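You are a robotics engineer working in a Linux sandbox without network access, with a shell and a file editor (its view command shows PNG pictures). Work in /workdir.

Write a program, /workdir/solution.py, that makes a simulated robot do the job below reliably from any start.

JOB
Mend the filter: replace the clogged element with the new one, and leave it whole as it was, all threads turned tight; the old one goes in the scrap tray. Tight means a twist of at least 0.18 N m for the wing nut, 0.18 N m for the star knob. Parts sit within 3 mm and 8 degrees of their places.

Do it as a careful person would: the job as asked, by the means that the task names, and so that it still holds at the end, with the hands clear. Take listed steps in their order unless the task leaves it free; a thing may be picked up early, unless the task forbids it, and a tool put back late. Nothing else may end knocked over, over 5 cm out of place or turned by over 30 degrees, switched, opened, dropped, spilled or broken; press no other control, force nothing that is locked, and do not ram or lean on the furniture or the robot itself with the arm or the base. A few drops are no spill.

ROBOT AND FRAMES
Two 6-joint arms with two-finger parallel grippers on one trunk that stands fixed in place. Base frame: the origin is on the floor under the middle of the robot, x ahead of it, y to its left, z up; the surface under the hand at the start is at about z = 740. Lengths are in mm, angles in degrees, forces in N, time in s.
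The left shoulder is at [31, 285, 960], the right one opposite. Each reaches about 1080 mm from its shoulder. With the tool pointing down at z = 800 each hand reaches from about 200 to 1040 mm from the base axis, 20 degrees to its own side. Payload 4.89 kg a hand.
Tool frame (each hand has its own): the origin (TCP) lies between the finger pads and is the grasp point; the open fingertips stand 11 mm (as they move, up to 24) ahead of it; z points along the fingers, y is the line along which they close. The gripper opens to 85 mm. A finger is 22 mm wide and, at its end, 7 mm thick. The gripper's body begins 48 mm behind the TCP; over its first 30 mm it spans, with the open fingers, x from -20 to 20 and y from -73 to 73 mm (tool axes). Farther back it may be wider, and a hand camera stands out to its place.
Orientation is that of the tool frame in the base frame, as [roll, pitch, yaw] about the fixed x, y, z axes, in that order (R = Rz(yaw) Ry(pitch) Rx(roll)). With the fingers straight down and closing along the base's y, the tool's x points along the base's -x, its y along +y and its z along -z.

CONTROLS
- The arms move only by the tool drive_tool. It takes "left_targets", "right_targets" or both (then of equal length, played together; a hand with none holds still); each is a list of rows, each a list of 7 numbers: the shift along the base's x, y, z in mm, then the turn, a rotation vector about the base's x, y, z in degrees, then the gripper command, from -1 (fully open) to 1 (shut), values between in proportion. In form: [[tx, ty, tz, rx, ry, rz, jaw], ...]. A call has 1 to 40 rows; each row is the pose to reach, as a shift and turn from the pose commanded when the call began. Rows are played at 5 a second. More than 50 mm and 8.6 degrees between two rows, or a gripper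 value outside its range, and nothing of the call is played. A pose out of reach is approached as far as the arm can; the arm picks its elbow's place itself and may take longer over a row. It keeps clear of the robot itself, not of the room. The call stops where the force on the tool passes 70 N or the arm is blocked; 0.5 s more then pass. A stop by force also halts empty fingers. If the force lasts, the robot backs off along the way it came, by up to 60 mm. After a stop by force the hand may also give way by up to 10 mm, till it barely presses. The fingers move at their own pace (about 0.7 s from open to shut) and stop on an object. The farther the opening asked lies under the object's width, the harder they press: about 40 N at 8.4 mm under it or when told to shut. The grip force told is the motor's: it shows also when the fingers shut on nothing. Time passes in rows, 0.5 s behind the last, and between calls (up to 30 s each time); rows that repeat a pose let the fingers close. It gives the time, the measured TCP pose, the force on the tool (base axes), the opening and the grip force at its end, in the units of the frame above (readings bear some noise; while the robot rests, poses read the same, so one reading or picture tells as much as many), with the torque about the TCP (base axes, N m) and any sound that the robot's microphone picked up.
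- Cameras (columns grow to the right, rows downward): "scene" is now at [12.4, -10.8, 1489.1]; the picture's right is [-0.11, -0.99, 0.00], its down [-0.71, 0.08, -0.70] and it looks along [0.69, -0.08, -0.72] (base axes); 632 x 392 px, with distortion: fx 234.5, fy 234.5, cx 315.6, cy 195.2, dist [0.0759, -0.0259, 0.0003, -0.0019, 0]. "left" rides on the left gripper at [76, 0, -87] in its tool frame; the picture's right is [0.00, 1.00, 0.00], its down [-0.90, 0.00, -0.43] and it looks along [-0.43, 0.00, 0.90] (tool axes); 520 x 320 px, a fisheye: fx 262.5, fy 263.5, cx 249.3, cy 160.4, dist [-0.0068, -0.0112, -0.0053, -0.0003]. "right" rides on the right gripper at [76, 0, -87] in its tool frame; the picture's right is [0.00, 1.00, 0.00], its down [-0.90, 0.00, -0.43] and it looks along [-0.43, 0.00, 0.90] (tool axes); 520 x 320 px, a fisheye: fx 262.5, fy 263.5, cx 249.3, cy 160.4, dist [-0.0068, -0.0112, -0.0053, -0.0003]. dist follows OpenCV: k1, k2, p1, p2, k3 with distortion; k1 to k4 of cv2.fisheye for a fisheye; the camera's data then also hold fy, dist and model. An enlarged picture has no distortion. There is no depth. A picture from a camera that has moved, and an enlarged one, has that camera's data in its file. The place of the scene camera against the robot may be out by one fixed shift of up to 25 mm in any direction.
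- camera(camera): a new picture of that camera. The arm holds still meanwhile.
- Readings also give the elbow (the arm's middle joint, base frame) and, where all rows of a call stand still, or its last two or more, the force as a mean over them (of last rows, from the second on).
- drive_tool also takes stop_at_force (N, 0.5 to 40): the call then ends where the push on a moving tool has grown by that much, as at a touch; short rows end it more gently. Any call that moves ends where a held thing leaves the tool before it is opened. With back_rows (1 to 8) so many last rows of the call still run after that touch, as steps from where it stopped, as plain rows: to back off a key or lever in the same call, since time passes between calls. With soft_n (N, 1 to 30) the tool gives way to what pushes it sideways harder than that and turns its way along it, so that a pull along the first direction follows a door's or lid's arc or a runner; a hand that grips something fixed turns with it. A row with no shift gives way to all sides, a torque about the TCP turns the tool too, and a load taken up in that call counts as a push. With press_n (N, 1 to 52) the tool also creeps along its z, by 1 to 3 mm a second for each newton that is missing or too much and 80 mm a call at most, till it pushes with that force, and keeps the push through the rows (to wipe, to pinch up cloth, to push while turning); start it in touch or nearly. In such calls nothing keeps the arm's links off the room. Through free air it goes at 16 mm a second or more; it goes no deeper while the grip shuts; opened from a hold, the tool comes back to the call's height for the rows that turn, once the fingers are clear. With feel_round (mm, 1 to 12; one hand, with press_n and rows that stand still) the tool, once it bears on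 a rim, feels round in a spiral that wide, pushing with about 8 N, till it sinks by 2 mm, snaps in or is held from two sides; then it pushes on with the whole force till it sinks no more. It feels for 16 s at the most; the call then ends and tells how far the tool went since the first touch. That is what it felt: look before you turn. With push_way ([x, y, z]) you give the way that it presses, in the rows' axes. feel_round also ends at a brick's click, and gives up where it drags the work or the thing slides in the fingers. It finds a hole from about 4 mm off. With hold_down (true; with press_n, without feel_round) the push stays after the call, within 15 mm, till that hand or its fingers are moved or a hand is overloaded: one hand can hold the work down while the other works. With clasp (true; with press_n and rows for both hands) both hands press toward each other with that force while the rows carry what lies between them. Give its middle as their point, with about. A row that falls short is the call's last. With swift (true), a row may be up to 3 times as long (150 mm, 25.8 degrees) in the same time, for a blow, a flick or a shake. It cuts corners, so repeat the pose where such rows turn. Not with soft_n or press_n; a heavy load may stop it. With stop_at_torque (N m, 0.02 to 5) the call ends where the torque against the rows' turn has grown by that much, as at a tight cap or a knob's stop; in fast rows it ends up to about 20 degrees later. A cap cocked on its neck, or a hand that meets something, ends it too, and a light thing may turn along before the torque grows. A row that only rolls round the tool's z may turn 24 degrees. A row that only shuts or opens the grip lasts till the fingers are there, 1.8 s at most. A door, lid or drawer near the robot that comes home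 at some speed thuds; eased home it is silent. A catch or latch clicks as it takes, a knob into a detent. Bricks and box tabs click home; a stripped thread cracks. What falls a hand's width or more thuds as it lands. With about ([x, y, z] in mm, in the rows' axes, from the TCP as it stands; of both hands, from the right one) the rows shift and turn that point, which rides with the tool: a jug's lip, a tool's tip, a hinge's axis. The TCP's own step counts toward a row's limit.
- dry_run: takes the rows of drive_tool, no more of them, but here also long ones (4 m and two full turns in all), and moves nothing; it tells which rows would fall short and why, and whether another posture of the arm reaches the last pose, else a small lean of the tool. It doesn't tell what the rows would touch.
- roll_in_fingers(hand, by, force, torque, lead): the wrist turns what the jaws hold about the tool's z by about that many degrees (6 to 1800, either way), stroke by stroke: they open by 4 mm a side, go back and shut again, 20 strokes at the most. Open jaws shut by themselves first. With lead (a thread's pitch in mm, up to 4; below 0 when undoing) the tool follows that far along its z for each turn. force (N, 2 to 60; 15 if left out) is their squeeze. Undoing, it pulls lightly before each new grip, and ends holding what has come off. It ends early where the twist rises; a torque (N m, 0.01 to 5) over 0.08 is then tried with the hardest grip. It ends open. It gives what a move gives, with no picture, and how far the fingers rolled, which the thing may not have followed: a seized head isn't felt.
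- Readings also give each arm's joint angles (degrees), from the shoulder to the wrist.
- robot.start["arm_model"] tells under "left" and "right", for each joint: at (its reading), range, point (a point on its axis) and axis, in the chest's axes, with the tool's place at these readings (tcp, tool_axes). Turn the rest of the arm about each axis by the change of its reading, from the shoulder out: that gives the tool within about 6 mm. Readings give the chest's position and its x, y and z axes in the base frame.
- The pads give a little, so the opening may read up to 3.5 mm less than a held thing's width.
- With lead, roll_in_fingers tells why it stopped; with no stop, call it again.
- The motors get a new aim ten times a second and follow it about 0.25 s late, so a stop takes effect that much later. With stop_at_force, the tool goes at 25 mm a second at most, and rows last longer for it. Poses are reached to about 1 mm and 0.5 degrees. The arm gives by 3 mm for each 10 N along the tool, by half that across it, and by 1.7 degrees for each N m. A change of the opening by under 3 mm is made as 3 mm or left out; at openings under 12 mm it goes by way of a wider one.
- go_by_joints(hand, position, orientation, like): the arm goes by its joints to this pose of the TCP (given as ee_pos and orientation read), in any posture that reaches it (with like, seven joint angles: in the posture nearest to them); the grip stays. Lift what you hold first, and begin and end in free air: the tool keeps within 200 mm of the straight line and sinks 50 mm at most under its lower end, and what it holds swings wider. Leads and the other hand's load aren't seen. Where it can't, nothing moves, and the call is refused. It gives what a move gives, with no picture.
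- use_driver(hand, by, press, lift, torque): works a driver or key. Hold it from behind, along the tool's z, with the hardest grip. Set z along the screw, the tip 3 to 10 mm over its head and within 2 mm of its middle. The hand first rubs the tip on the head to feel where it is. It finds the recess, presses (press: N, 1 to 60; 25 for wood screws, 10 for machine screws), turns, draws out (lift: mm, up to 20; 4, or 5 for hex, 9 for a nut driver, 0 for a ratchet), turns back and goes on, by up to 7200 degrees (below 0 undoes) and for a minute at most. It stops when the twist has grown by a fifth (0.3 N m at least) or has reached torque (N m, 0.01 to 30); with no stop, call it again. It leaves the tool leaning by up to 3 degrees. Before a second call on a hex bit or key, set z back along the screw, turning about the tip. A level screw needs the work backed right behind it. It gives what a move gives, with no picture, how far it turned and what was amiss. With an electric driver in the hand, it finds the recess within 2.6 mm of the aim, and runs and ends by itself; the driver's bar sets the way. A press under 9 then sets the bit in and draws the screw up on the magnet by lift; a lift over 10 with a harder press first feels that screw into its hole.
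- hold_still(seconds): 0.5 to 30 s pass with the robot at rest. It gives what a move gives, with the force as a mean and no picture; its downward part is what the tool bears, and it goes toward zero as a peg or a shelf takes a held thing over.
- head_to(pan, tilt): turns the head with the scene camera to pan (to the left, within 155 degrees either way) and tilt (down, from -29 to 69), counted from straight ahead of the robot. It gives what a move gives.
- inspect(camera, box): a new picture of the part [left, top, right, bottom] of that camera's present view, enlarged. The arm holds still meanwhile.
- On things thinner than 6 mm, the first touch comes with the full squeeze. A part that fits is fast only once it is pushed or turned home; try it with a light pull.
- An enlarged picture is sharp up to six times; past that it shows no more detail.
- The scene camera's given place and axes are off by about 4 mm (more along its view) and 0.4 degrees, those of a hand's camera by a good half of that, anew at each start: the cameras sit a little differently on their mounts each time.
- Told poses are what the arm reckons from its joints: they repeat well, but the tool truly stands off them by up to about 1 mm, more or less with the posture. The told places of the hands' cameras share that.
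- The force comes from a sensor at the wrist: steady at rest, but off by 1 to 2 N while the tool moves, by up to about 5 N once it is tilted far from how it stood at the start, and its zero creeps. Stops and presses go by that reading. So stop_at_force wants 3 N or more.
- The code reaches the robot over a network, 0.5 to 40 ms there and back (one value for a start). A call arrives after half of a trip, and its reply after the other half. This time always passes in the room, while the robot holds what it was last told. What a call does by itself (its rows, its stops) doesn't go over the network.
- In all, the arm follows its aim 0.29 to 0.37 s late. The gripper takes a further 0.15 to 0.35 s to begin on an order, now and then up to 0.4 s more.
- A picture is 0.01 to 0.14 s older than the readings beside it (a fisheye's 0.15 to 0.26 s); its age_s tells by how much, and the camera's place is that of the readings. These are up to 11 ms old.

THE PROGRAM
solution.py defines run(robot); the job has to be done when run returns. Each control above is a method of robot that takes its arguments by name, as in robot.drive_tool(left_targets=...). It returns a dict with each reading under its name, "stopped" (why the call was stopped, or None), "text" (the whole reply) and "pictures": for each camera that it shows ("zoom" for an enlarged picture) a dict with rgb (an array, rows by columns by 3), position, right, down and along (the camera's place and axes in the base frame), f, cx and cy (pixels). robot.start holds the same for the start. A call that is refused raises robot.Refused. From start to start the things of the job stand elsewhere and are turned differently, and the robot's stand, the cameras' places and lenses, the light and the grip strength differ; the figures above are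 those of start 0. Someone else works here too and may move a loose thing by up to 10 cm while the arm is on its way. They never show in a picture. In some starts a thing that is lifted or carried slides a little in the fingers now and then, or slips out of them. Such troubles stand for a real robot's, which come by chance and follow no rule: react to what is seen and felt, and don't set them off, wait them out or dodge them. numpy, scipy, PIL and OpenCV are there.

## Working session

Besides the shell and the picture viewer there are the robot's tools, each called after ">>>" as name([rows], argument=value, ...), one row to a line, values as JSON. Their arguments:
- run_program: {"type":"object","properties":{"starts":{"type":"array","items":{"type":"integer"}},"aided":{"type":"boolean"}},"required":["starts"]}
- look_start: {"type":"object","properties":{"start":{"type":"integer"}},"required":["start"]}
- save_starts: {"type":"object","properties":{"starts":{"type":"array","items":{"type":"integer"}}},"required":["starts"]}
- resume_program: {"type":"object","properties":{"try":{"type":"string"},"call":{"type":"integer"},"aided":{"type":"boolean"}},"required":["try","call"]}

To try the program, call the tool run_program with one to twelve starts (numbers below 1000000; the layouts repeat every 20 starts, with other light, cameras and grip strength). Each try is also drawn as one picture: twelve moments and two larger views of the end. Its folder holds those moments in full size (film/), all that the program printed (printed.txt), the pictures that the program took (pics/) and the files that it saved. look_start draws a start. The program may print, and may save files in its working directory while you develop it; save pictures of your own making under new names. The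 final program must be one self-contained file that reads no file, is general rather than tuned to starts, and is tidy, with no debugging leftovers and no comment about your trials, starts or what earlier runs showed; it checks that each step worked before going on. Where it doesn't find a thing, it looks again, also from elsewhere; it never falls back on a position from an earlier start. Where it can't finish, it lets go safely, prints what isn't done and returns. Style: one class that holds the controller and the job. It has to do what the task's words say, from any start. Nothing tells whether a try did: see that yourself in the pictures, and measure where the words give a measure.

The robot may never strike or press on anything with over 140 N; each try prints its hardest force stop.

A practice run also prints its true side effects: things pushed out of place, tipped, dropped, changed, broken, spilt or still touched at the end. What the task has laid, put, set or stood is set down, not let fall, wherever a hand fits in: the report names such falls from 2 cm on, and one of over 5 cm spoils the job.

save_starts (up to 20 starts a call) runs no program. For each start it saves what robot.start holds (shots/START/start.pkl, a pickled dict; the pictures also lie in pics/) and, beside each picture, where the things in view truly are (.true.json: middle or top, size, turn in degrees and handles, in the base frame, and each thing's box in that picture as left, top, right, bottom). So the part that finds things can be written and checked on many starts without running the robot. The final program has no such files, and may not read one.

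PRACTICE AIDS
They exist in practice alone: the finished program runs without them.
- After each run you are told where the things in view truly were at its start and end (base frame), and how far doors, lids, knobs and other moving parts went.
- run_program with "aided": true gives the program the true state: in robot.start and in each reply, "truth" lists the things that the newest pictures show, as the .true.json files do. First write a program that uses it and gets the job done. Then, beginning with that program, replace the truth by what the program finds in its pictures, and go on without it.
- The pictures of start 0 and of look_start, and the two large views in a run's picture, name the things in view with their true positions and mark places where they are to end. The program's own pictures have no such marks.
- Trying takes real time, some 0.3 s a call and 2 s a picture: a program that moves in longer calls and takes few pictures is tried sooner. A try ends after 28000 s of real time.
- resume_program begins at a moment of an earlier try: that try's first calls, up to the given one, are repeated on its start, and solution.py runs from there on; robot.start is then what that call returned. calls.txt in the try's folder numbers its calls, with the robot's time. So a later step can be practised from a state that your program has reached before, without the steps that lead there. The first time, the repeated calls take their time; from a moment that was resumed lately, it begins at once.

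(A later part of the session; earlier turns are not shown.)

>>> run_program(starts=[0,14], aided=true)

```text
start 0: the program ran to its end; ended at 473 s after 209 calls; force stops 0; side effects: none; picture: runs/015_start0/film.png
truly, at the start (base frame, mm): new element middle [643.0, -268.0, 772.0], turned 146.0 degrees; filter hood middle [620.0, -130.0, 843.0], turned -90.0 degrees; star knob middle [620.0, -130.0, 919.0], turned -90.0 degrees; scrap top [700.0, 230.0, 744.0], turned -90.0 degrees
truly, at the end (base frame, mm): new element middle [621.0, -131.0, 812.0], turned 146.0 degrees; retaining plate middle [689.0, 73.0, 750.0], turned -93.0 degrees; filter hood middle [393.0, -90.0, 803.0], turned -90.0 degrees; wing nut middle [520.0, -303.0, 750.0], turned 157.0 degrees; star knob middle [491.0, 23.0, 753.0], turned -120.0 degrees; clogged element middle [699.0, 231.0, 776.0], turned 180.0 degrees; scrap top [700.0, 230.0, 744.0], turned -90.0 degrees
4.  ] -90 err [0.66 1.67 0.  ] tilt 0
[161 393]   match l scrap tray [0.53] [701.67 243.02 740.  ] 90 err [ 1.67 13.02]
done: put the clogged element in the tray
[161 393] STEP install new element
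[163 399]   match r new element [0.73] [ 643.8  -265.76  740.  ] -0 err [0.8  2.24 0.  ] tilt 0
[166 406]   grasp r new element [ 645.95 -273.81  803.    -75.     25.  ] z 803.3 yaw -75 F [ 0.7 -1.4 -0.2] Tz 0.0 w 57.6 g 39.9
[169 412]   grip new element [0.73, 0.73] True moved [-0.41  1.04  0.06] lean 25.0 foot [ 621.03 -128.89  934.15] err [0.31 1.24 0.15] tilt 0
[172 424]   touch True -0.3 z 843.2 yaw -75 F [ 1.6 -0.9  1.5] Tz 0.06 w 57.6 g 39.1
[173 424]   grip new element [0.65, 0.66] True moved [ 0.14 -0.15 -0.05] lean 25.0 foot [ 621.3  -129.11  779.73] err [ 0.31  2.07 -0.27] tilt 0
[176 430]   match r new element [0.73] [ 621.07 -128.93  780.35] 0 err [0.07 2.07 0.35] tilt 0
done: fit the new element
[176 430] STEP install retaining plate
[178 434]   match r retaining plate [0.72] [768.2  47.4 740. ] -0 err [0.2 1.4 0.5] tilt 0
trouble: the fingers missed the retaining plate
[185 445]   match r retaining plate [0.03] NONE [768.2  47.4 740. ] 
trouble: the retaining plate is not where it was
[187 445]   match l retaining plate [0.41] [ 661.24 -243.28  740.  ] -0 err [ -27.76 -316.28    0.5 ] tilt 0
[190 453]   match r retaining plate [0.05] NONE [ 661.24 -243.28  740.  ] 
trouble: the retaining plate is not where it was
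[192 453]   match l retaining plate [0.41] [ 660.8  -242.54  740.  ] -0 err [ -28.2  -315.54    0.5 ] tilt 0
[194 456]   match r retaining plate [0.05] NONE [ 660.8  -242.54  740.  ] 
trouble: the retaining plate is not where it was
[196 456]   match l retaining plate [0.41] [ 660.58 -241.7   740.  ] -0 err [ -28.42 -314.7     0.5 ] tilt 0
[198 459]   match r retaining plate [0.05] NONE [ 660.58 -241.7   740.  ] 
trouble: the retaining plate is not where it was
[200 459]   match l retaining plate [0.41] [ 660.98 -242.82  740.  ] -0 err [ -28.02 -315.82    0.5 ] tilt 0
[202 462]   match r retaining plate [0.04] NONE [ 660.98 -242.82  740.  ] 
trouble: the retaining plate is not where it was
[204 462]   match l retaining plate [0.41] [ 660.91 -242.52  740.  ] -0 err [ -28.09 -315.52    0.5 ] tilt 0
[206 466]   match r retaining plate [0.04] NONE [ 660.91 -242.52  740.  ] 
trouble: the retaining plate is not where it was
[206 466] STEP withdraw
not done: fit the retaining plate; fit the wing nut; fit the hood; fit the star knob
[209 473] END

start 14: the program ran to its end; ended at 840 s after 304 calls; force stops 0; side effects: none; picture: runs/015_start14/film.png
truly, at the start (base frame, mm): new element middle [792.0, 276.0, 772.0], turned -162.0 degrees; filter hood middle [830.0, 80.0, 843.0], turned 90.0 degrees; star knob middle [830.0, 80.0, 919.0], turned 90.0 degrees; scrap top [750.0, -280.0, 744.0], turned 90.0 degrees; leaflet middle [523.0, 209.0, 873.0], turned 85.0 degrees
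truly, at the end (base frame, mm): retaining plate middle [829.0, 79.0, 849.0], turned 90.0 degrees; filter hood middle [830.0, 80.0, 843.0], turned 90.0 degrees; wing nut middle [830.0, 80.0, 870.0], turned -179.0 degrees; star knob middle [830.0, 80.0, 919.0], turned 107.0 degrees; clogged element middle [754.0, -289.0, 776.0], turned 88.0 degrees; scrap top [750.0, -280.0, 744.0], turned 90.0 degrees; leaflet middle [523.0, 209.0, 873.0], turned 85.0 degrees
8  0.2 ] tilt 0 dyaw 0
[215 518]   grasp l wing nut [829.33  80.18 892.9    0.19   0.  ] z 893.1 yaw 0 F [-0.2 -2.5  0. ] Tz 0.02 w 15.9 g 29.2
[244 642]   screw 182d:0.03 -8N 180d:0.02 180d:0.03 180d:0.04 180d:0.03 180d:0.03 180d:0.03 180d:0.03 180d:0.03 180d:0.02 180d:0.03 180d:0.10 12d:0.09 10d:0.32 3d:0.35 z 885.7 yaw -27 F [ 0.6 -4.   0. ] Tz 0.35 w 15.9 g 28.7
[247 645]   match l wing nut [0.61] [829.63  80.4  859.64] 1 err [-0.37  0.4  -0.36] tilt 0 dyaw 0
done: fit the wing nut
[247 645] STEP install hood
[249 651]   match l hood [0.73] [944.61 279.26 739.2 ] 0 err [-0.39  0.26 -0.8 ] tilt 0
[252 658]   grasp l hood [940.61 279.26 874.7    0.   -12.  ] z 875.0 yaw 0 F [-0.7  0.   0.2] Tz 0.0 w 34.3 g 29.1
[255 669]   grip hood [0.69, 0.7] True moved [-0.3   0.3   1.23] lean -12.0 foot [830.12  80.68 931.95] err [ 0.23 -0.32 -2.05] tilt 0
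[258 681]   touch True -1.4 z 914.7 yaw -1 F [-0.8 -0.2  1. ] Tz -0.02 w 34.3 g 28.9
[259 681]   grip hood [0.66, 0.46] True moved [ 0.19  0.42 -0.57] lean -12.0 foot [831.41  80.44 778.31] err [-0.03  0.44 -1.69] tilt 0
[262 687]   match l hood [0.65] [830.86  80.69 777.59] -1 err [ 0.86  0.69 -2.41] tilt 0
done: fit the hood
[262 687] STEP install star knob
[264 690]   match l star knob [0.69] [700.66 -72.91 739.2 ] 1 err [-0.34  0.09 -0.8 ] tilt 0 dyaw 1
[267 697]   grasp l star knob [700.66 -72.91 770.2  -59.44   0.  ] z 770.3 yaw -59 F [-0.5 -0.1  0.2] Tz 0.01 w 32.7 g 28.8
[270 702]   grip star knob [0.64, 0.63] True moved [-0.17  0.48  0.68] lean 0.1 foot [830.26  80.1  981.22] err [ 0.24  0.1  -1.78] tilt 0 dyaw 0
[272 710]   touch True -1.4 z 942.1 yaw 0 F [-0.3 -0.1  0.9] Tz 0.01 w 32.7 g 28.7
[273 710]   grip star knob [0.68, 0.68] True moved [-0.12 -0.3   0.  ] lean 0.1 foot [829.92  80.06 910.32] err [-0.08  0.04 -1.68] tilt 0 dyaw -0
[276 714]   match l star knob [0.65] [829.9   80.14 911.19] 1 err [-0.1   0.14 -0.81] tilt 0 dyaw -0
[278 716]   match l star knob [0.65] [829.75  80.14 911.26] 1 err [-0.25  0.14 -0.74] tilt 0 dyaw -0
[281 723]   grasp l star knob [829.75  80.14 942.26   0.9    0.  ] z 942.4 yaw 1 F [-0.3 -0.4  1. ] Tz -0.01 w 32.7 g 28.7
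[299 832]   screw 183d:0.04 -8N 300d:0.03 300d:0.00 300d:0.03 300d:0.01 300d:0.01 300d:0.03 *180d:-0.18 12d:0.42 z 936.8 yaw -74 F [ 0.3 -0.3 -0.2] Tz 0.42 w 32.4 g 29.0
[302 835]   match l star knob [0.66] [829.64  80.04 905.23] 47 err [-0.36  0.04 -0.77] tilt 0 dyaw 0
done: fit the star knob
[302 835] STEP withdraw
The filter is mended.
[304 840] END
```

```bash
cd /workdir; cut -c1-200 runs/015_start0/printed.txt | head -75; echo; cut -c1-200 runs/015_start14/printed.txt | head -100
```

```text
[0 0] STEP survey
[2 0]   match l filter [0.63] [ 622.25 -126.6   780.  ] -0 err [2.25 3.4  0.  ] tilt 0
[4 0]   match l new element [0.59] [ 645.61 -261.94  740.  ] -0 err [2.61 6.06 0.  ] tilt 0
[5 0]   match l scrap tray [0.64] [702.08 230.19 740.  ] 90 err [2.08 0.19]
[5 0]   main right leaflet (array([ 885.25, -347.6 ]), -98)
done: find the things
[5 0] STEP calibrate
[8 23]   match r star knob [0.7] [ 622.17 -132.47  906.  ] 30 err [ 2.17 -2.47  0.  ] tilt 0 dyaw 0
[10 28]   touch True +0.0 z 956.0 yaw 15 F [-0.3 -0.3  1. ] Tz 0.0 w 0.0 g 32.6
[13 31]   match r star knob [0.67] [ 622.11 -132.42  906.61] 30 err [ 2.11 -2.42  0.61] tilt 0 dyaw 0
[15 36]   match r star knob [0.67] [ 616.6  -127.87  906.56] 30 err [-3.4   2.13  0.56] tilt 0 dyaw 0
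[17 38]   match r star knob [0.67] [ 616.42 -128.12  906.11] 30 err [-3.58  1.88  0.11] tilt 0 dyaw 0
[19 42]   match r star knob [0.68] [ 622.16 -132.38  906.19] 30 err [ 2.16 -2.38  0.19] tilt 0 dyaw 0
[21 47]   match r star knob [0.7] [ 623.23 -125.44  906.18] 30 err [3.23 4.56 0.18] tilt 0 dyaw 0
[23 49]   match r star knob [0.67] [ 623.08 -125.45  906.58] 30 err [3.08 4.55 0.58] tilt 0 dyaw 0
[23 49]   axis [ 620.6  -128.61  740.  ] mount [0.56 4.06 0.41] [ 0.02 -0.03 -0.03]
done: measure the filter
[23 49] STEP remove star knob
[25 54]   match r star knob [0.69] [ 620.56 -128.68  905.89] 30 err [ 0.56  1.32 -0.11] tilt 0 dyaw 0
[28 62]   grasp r star knob [ 620.56 -128.68  936.89  -29.64    0.  ] z 937.3 yaw -30 F [-1.3 -3.4  1.3] Tz -0.02 w 32.8 g 39.6
[52 140]   unscrew -6N -7N -7N -6N -6N -7N -7N -1N
[56 149]   grip star knob [0.69, 0.69] True moved [-2.46 -0.15  0.62] lean 0.0 foot [494.52  23.77 809.47] err [ 1.56  1.75 -0.53] tilt 0 dyaw 0
[58 157]   touch True -0.6 z 771.4 yaw 0 F [ 0.6 -0.7  2. ] Tz 0.0 w 32.8 g 40.4
[59 157]   grip star knob [0.68, 0.68] True moved [-0.28  0.08  0.2 ] lean 0.1 foot [491.79  24.35 739.16] err [ 0.82  1.33 -0.84] tilt 0 dyaw 0
[62 162]   match r star knob [0.69] [491.34  24.35 740.  ] 0 err [0.34 1.35 0.  ] tilt 0 dyaw 0
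done: take the star knob off
[62 162] STEP remove hood
[64 166]   match r hood [0.71] [ 620.67 -129.25  779.43] -0 err [ 0.67  0.75 -0.57] tilt 0
[67 176]   grasp r hood [ 620.67 -129.25  914.93    0.      0.  ] z 915.1 yaw 0 F [ 0.  -1.5  0.6] Tz 0.01 w 34.4 g 39.7
[70 183]   grip hood [0.68, 0.68] True moved [0.32 1.17 0.05] lean -0.3 foot [394.22 -87.61 810.08] err [ 1.    1.5  -0.92] tilt 0
[72 190]   touch True -0.7 z 875.0 yaw -0 F [ 0.4 -0.5 -1.4] Tz -0.01 w 34.4 g 39.4
[73 190]   grip hood [0.65, 0.54] True moved [-0.23  0.02 -0.16] lean -0.3 foot [393.66 -88.79 739.44] err [ 0.99  1.32 -0.56] tilt 0
[76 194]   match r hood [0.71] [392.88 -88.61 740.  ] -0 err [-0.12  1.39  0.  ] tilt 0
done: take the hood off
[76 194] STEP remove wing nut
[78 198]   match r wing nut [0.65] [ 620.27 -128.74  860.27] 90 err [0.27 1.26 0.27] tilt 0 dyaw 0
[81 208]   grasp r wing nut [ 620.27 -128.74  885.97  -89.66    0.  ] z 886.4 yaw -90 F [-0.3 -0.8  0.7] Tz 0.03 w 16.0 g 39.9
[117 305]   unscrew -7N -7N -6N -6N -5N -6N -9N -6N -6N -6N -7N -1N
[121 316]   grip wing nut [0.65, 0.65] True moved [-0.88  0.92  0.29] lean -0.0 foot [ 520.93 -301.06  809.38] err [ 0.96  1.93 -0.62] tilt 0 dyaw 0
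[123 323]   touch True +0.1 z 766.5 yaw -0 F [0.7 0.  1. ] Tz 0.0 w 16.0 g 40.1
[124 323]   grip wing nut [0.67, 0.67] True moved [ 0.44 -0.2   0.09] lean -0.0 foot [ 520.4  -301.91  740.  ] err [ 0.44  1.06 -0.  ] tilt 0 dyaw -0
[127 328]   match r wing nut [0.7] [ 520.65 -302.03  740.  ] 157 err [0.65 0.97 0.  ] tilt 0 dyaw 0
done: take the wing nut off
[127 328] STEP remove retaining plate
[129 332]   match r retaining plate [0.64] [ 620.65 -128.58  839.34] -0 err [0.65 1.42 0.84] tilt 0
[132 340]   grasp r retaining plate [ 620.65 -128.58  874.34    0.      0.  ] z 874.1 yaw 0 F [ 1.4 -2.4 -0.3] Tz 0.0 w 22.0 g 39.9
[135 346]   grip retaining plate [0.66, 0.65] True moved [0.54 0.98 0.18] lean -0.1 foot [767.79  49.02 809.46] err [ 0.83  1.99 -0.04] tilt 0
[137 353]   touch True +0.3 z 775.2 yaw -0 F [ 1.6 -0.8  0.2] Tz 0.0 w 22.0 g 39.5
[138 353]   grip retaining plate [0.71, 0.71] True moved [ 0.07 -0.34 -0.02] lean -0.1 foot [768.13  47.32 740.28] err [ 0.16  1.3  -0.22] tilt 0
[141 358]   match r retaining plate [0.72] [768.15  47.49 740.  ] -0 err [0.15 1.49 0.5 ] tilt 0
done: take the retaining plate off
[141 358] STEP scrap clogged element
[143 358]   match l scrap tray [0.14] NONE [492.6   23.39 740.  ] 
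[145 358]   match r scrap tray [0.64] [700.31 232.19 740.  ] 90 err [0.31 2.19]
[147 363]   match r clogged element [0.68] [ 620.36 -128.67  779.9 ] -0 err [ 0.36  1.33 -0.1 ] tilt 0
[150 374]   grasp r clogged element [ 628.7  -128.67  842.9     0.     25.  ] z 843.5 yaw 0 F [ 0.4 -0.6  1.1] Tz -0.06 w 58.0 g 39.3
[153 382]   grip clogged element [0.69, 0.69] True moved [1.73 0.97 0.97] lean 25.1 foot [701.   234.92 814.36] err [ 1.    1.92 -0.64] tilt 0
[155 389]   touch True -0.6 z 807.1 yaw -90 F [ 1.4 -0.6  1.1] Tz 0.05 w 58.0 g 39.5
[156 389]   grip clogged element [0.67, 0.68] True moved [ 0.36  0.32 -0.03] lean 25.1 foot [700.21 233.14 743.56] err [ 1.16  2.08 -0.44] tilt 0
[159 393]   match r clogged element [0.69] [699.66 232.67 744.  ] -90 err [0.66 1.67 0.  ] tilt 0
[161 393]   match l scrap tray [0.53] [701.67 243.02 740.  ] 90 err [ 1.67 13.02]
done: put the clogged element in the tray
[161 393] STEP install new element
[163 399]   match r new element [0.73] [ 643.8  -265.76  740.  ] -0 err [0.8  2.24 0.  ] tilt 0
[166 406]   grasp r new element [ 645.95 -273.81  803.    -75.     25.  ] z 803.3 yaw -75 F [ 0.7 -1.4 -0.2] Tz 0.0 w 57.6 g 39.9
[169 412]   grip new element [0.73, 0.73] True moved [-0.41  1.04  0.06] lean 25.0 foot [ 621.03 -128.89  934.15] err [0.31 1.24 0.15] tilt 0
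[172 424]   touch True -0.3 z 843.2 yaw -75 F [ 1.6 -0.9  1.5] Tz 0.06 w 57.6 g 39.1
[173 424]   grip new element [0.65, 0.66] True moved [ 0.14 -0.15 -0.05] lean 25.0 foot [ 621.3  -129.11  779.73] err [ 0.31  2.07 -0.27] tilt 0
[176 430]   match r new element [0.73] [ 621.07 -128.93  780.35] 0 err [0.07 2.07 0.35] tilt 0
done: fit the new element
[176 430] STEP install retaining plate
[178 434]   match r retaining plate [0.72] [768.2  47.4 740. ] -0 err [0.2 1.4 0.5] tilt 0
trouble: the fingers missed the retaining plate
[185 445]   match r retaining plate [0.03] NONE [768.2  47.4 740. ] 
trouble: the retaining plate is not where it was

[0 0] STEP survey
[2 0]   match l filter [0.62] [832.43  81.06 780.  ] -0 err [2.43 1.06 0.  ] tilt 0
[4 0]   match l new element [0.73] [793.91 278.67 740.  ] -0 err [1.91 2.67 0.  ] tilt 0
[5 0]   match l scrap tray [0.64] [ 751.83 -277.93  740.  ] 90 err [1.83 2.07]
[5 0]   main left leaflet (array([521.43, 205.06]), 84)
done: find the things
[5 0] STEP calibrate
[8 22]   match l star knob [0.54] [831.04  79.79 906.  ] 30 err [ 1.04 -0.21  0.  ] tilt 0 dyaw 0
[10 26]   touch True -0.8 z 955.2 yaw -15 F [0.4 0.6 0.7] Tz 0.01 w 0.0 g 21.9
[13 30]   match l star knob [0.67] [829.7   80.32 909.28] 30 err [-0.3   0.32  3.28] tilt 0 dyaw 0
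[15 34]   match l star knob [0.66] [829.63  80.23 909.07] 30 err [-0.37  0.23  3.07] tilt 0 dyaw 0
[17 36]   match l star knob [0.7] [829.64  80.24 908.39] 30 err [-0.36  0.24  2.39] tilt 0 dyaw 0
[19 41]   match l star knob [0.71] [829.95  80.14 908.34] 30 err [-0.05  0.14  2.34] tilt 0 dyaw 0
[21 46]   match l star knob [0.68] [829.53  79.94 908.85] 30 err [-0.47 -0.06  2.85] tilt 0 dyaw 0
[23 48]   match l star knob [0.66] [829.51  79.87 909.21] 30 err [-0.49 -0.13  3.21] tilt 0 dyaw 0
[23 48]   axis [829.65  80.12 739.2 ] mount [0.03 0.   3.75] [ 0.03 -0.03  0.  ]
done: measure the filter
[23 48] STEP remove star knob
[25 52]   match l star knob [0.66] [829.94  80.03 905.28] 30 err [-0.06  0.03 -0.72] tilt 0 dyaw 0
[28 60]   grasp l star knob [829.94  80.03 936.28 -29.88   0.  ] z 936.5 yaw -30 F [-1.1 -1.7  0. ] Tz -0.03 w 32.7 g 28.9
[52 136]   unscrew -5N -8N -9N -5N -5N -5N -7N -0N
[56 145]   grip star knob [0.63, 0.65] True moved [-0.89  0.36  0.76] lean -0.1 foot [702.05 -72.32 808.32] err [ 0.09  0.65 -1.68] tilt 0 dyaw -0
[58 152]   touch True -0.8 z 770.4 yaw 0 F [0.  0.4 0.8] Tz 0.03 w 32.7 g 28.2
[59 152]   grip star knob [0.67, 0.67] True moved [0.13 0.   0.36] lean -0.1 foot [700.9  -72.71 738.07] err [-0.18  0.25 -1.93] tilt 0 dyaw 1
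[62 157]   match l star knob [0.67] [700.61 -72.9  739.2 ] 0 err [-0.39  0.1  -0.8 ] tilt 0 dyaw 0
done: take the star knob off
[62 157] STEP remove hood
[64 160]   match l hood [0.71] [830.52  80.44 778.46] -0 err [ 0.52  0.44 -1.54] tilt 0
[67 170]   grasp l hood [826.52  80.44 913.96   0.   -12.  ] z 913.8 yaw 0 F [-0.5  0.5 -0.2] Tz -0.01 w 34.8 g 28.8
[70 182]   grip hood [0.72, 0.72] True moved [ 0.61 -0.14  0.41] lean -12.4 foot [943.76 279.2  808.44] err [-0.35  0.2  -1.56] tilt 1
[72 189]   touch True -1.2 z 873.9 yaw -0 F [-0.6  1.2 -0.6] Tz -0.03 w 34.8 g 28.8
[73 189]   grip hood [0.71, 0.71] True moved [-0.48  0.18 -0.33] lean -12.4 foot [945.92 279.48 738.46] err [-0.08  0.48 -1.54] tilt 0
[76 193]   match l hood [0.72] [944.42 279.63 739.2 ] 0 err [-0.58  0.63 -0.8 ] tilt 0
done: take the hood off
[76 193] STEP remove wing nut
[78 197]   match l wing nut [0.63] [829.91  80.13 859.31] 90 err [-0.09  0.13 -0.69] tilt 0 dyaw 0
[81 207]   grasp l wing nut [829.91  80.13 885.01 -89.9    0.  ] z 885.0 yaw -90 F [-0.4  0.5 -0.4] Tz 0.02 w 15.9 g 28.7
[117 303]   unscrew -11N -6N -8N -6N -8N -9N -8N -8N -8N -5N -5N -0N
[121 314]   grip wing nut [0.66, 0.66] True moved [ 0.67 -0.14  0.56] lean 0.2 foot [699.66 190.12 808.56] err [-0.33  0.09 -1.44] tilt 0 dyaw -0
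[123 322]   touch True -0.5 z 764.9 yaw -75 F [-0.4 -0.2 -0.1] Tz -0.01 w 15.9 g 29.0
[124 322]   grip wing nut [0.64, 0.65] True moved [-0.03  0.25 -0.26] lean 0.2 foot [699.51 189.96 738.92] err [-0.47  0.93 -1.08] tilt 0 dyaw -0
[127 327]   match l wing nut [0.66] [699.59 189.44 739.2 ] 81 err [-0.41  0.44 -0.8 ] tilt 0 dyaw -0
done: take the wing nut off
[127 327] STEP remove retaining plate
[129 332]   match l retaining plate [0.61] [830.01  80.2  838.41] -0 err [ 0.01  0.2  -0.09] tilt 0
[132 340]   grasp l retaining plate [830.01  80.2  873.41   0.     0.  ] z 873.3 yaw 0 F [-1.2 -0.4  0. ] Tz 0.01 w 21.9 g 29.1
[135 346]   grip retaining plate [0.6, 0.6] True moved [-1.38 -0.29  1.24] lean 0.0 foot [670.99  22.37 807.57] err [ 0.    0.38 -1.93] tilt 0
[137 353]   touch True -1.1 z 774.2 yaw 30 F [-0.3  0.3 -0.2] Tz 0.01 w 21.9 g 28.6
[138 353]   grip retaining plate [0.68, 0.68] True moved [ 1.05  0.04 -0.76] lean 0.0 foot [669.34  22.01 738.84] err [-0.73  0.01 -1.66] tilt 0
[141 357]   match l retaining plate [0.73] [669.62  22.14 739.2 ] 30 err [-0.38  0.14 -0.3 ] tilt 0
done: take the retaining plate off
[141 357] STEP scrap clogged element
[143 357]   match l scrap tray [0.2] NONE [701.65 -71.88 739.2 ] 
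[144 357]   match l scrap tray [0.36] NONE [565.65 228.12 739.2 ] 
[146 357]   match r scrap tray [0.67] [ 751.25 -290.34  739.2 ] 90 err [  1.25 -10.34]
[149 370]   match r clogged element [0.68] [828.24  78.15 782.2 ] -0 err [-1.76 -1.85  2.2 ] tilt 0
[152 380]   grasp r clogged element [ 824.07   70.93  845.2  -120.     25.  ] z 846.1 yaw -120 F [ 1.2 -1.9  2.6] Tz -0.04 w 57.5 g 28.2
[155 388]   grip clogged element [0.59, 0.71] True moved [-6.63 -2.39  9.11] lean 25.9 foot [ 747.33 -290.81  802.12] err [-3.05 -2.33  1.12] tilt 1
[157 395]   touch True +1.9 z 819.9 yaw -120 F [ 0.  -0.1  2. ] Tz 0.03 w 57.2 g 28.0
[158 395]   grip clogged element [0.69, 0.7] True moved [ 0.42  0.38 -0.07] lean 25.9 foot [ 751.46 -290.56  745.32] err [-2.23 -1.73  1.32] tilt 0
[161 398]   match r clogged element [0.61] [ 751.17 -291.12  743.2 ] 0 err [-2.83 -2.12 -0.8 ] tilt 0
[163 398]   match l scrap tray [0.51] [ 751.41 -239.9   739.2 ] 90 err [ 1.41 40.1 ]
done: put the clogged element in the tray
[163 398] STEP install new element
[168 413]   match l new element [0.72] [791.73 276.94 740.  ] -0 err [-0.27  0.94  0.  ] tilt 0
[171 421]   grasp l new element [ 787.56  269.72  803.   -120.     25.  ] z 803.2 yaw -120 F [-1.3 -1.2  0.6] Tz -0.07 w 57.5 g 28.5
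[174 426]   grip new element [0.74, 0.75] True moved [-0.73 -0.02  1.19] lean 25.5 foot [829.99  79.76 931.69] err [-0.21  0.56 -1.31] tilt 0
[177 439]   touch True -0.6 z 843.2 yaw -135 F [-1.9 -0.9  0.9] Tz -0.06 w 57.5 g 28.2
[178 439]   grip new element [0.64, 0.64] True moved [ 0.43 -0.38  0.15] lean 25.5 foot [830.24  80.13 778.63] err [-0.68  1.21 -1.37] tilt 0
[181 444]   match l new element [0.69] [830.25  79.86 779.51] -15 err [-0.75 -0.14 -0.49] tilt 0
done: fit the new element
[181 444] STEP install retaining plate
[184 452]   match l retaining plate [0.7] [669.44  22.15 739.2 ] 30 err [-0.56  0.15 -0.3 ] tilt 0
[187 459]   grasp l retaining plate [669.44  22.15 774.2   44.8    0.  ] z 773.9 yaw 45 F [-0.4 -0.2 -0.4] Tz -0.02 w 21.6 g 28.4
[190 464]   grip retaining plate [0.61, 0.61] True moved [-0.09  0.36  0.53] lean 0.3 foot [829.8   80.28 933.17] err [-0.12  0.24 -1.33] tilt 1
[192 472]   touch True -0.6 z 872.8 yaw 14 F [-1.   0.   0.6] Tz 0.0 w 21.6 g 29.2
[193 472]   grip retaining plate [0.61, 0.6] True moved [ 0.69 -0.25 -0.53] lean 0.3 foot [828.87  79.4  838.11] err [-0.16  0.35 -1.39] tilt 0
[196 477]   match l retaining plate [0.65] [829.1   79.56 838.44] -0 err [ 0.1   0.56 -0.06] tilt 0
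done: fit the retaining plate
[196 477] STEP install wing nut
[198 482]   match l wing nut [0.67] [699.83 189.29 739.2 ] 81 err [-0.17  0.29 -0.8 ] tilt 0 dyaw -0
[201 489]   grasp l wing nut [699.83 189.29 764.9   80.94   0.  ] z 764.9 yaw 81 F [-0.7 -0.3  0.1] Tz 0.02 w 15.9 g 29.1
[204 496]   grip wing nut [0.65, 0.66] True moved [0.74 0.91 0.21] lean 0.0 foot [828.36  81.02 936.29] err [-0.64  0.04 -0.71] tilt 0 dyaw 0
[206 503]   touch True +0.1 z 892.4 yaw 0 F [-0.1  0.5  0.8] Tz 0.01 w 15.9 g 28.9
[207 503]   grip wing nut [0.53, 0.53] True moved [-0.07  0.05  0.09] lean -0.0 foot [829.52  80.17 866.4 ] err [-0.48  0.18 -0.6 ] tilt 0 dyaw 0
[210 507]   match l wing nut [0.54] [829.54  80.15 867.02] 0 err [-0.46  0.15  0.02] tilt 0 dyaw 0
[212 510]   match l wing nut [0.54] [829.33  80.18 867.2 ] 0 err [-0.67  0.18  0.2 ] tilt 0 dyaw 0
[215 518]   grasp l wing nut [829.33  80.18 892.9    0.19   0.  ] z 893.1 yaw 0 F [-0.2 -2.5  0. ] Tz 0.02 w 15.9 g 29.2
[244 642]   screw 182d:0.03 -8N 180d:0.02 180d:0.03 180d:0.04 180d:0.03 180d:0.03 180d:0.03 180d:0.03 180d:0.03 180d:0.02 180d:0.03 180d:0.10 12d:0.09 10d:0.32 3d:0.35 z 885.7 yaw -27 F [ 0.6 -4.   0.
[247 645]   match l wing nut [0.61] [829.63  80.4  859.64] 1 err [-0.37  0.4  -0.36] tilt 0 dyaw 0
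done: fit the wing nut
[247 645] STEP install hood
[249 651]   match l hood [0.73] [944.61 279.26 739.2 ] 0 err [-0.39  0.26 -0.8 ] tilt 0
[252 658]   grasp l hood [940.61 279.26 874.7    0.   -12.  ] z 875.0 yaw 0 F [-0.7  0.   0.2] Tz 0.0 w 34.3 g 29.1
[255 669]   grip hood [0.69, 0.7] True moved [-0.3   0.3   1.23] lean -12.0 foot [830.12  80.68 931.95] err [ 0.23 -0.32 -2.05] tilt 0
[258 681]   touch True -1.4 z 914.7 yaw -1 F [-0.8 -0.2  1. ] Tz -0.02 w 34.3 g 28.9
[259 681]   grip hood [0.66, 0.46] True moved [ 0.19  0.42 -0.57] lean -12.0 foot [831.41  80.44 778.31] err [-0.03  0.44 -1.69] tilt 0
[262 687]   match l hood [0.65] [830.86  80.69 777.59] -1 err [ 0.86  0.69 -2.41] tilt 0
done: fit the hood
[262 687] STEP install star knob
```

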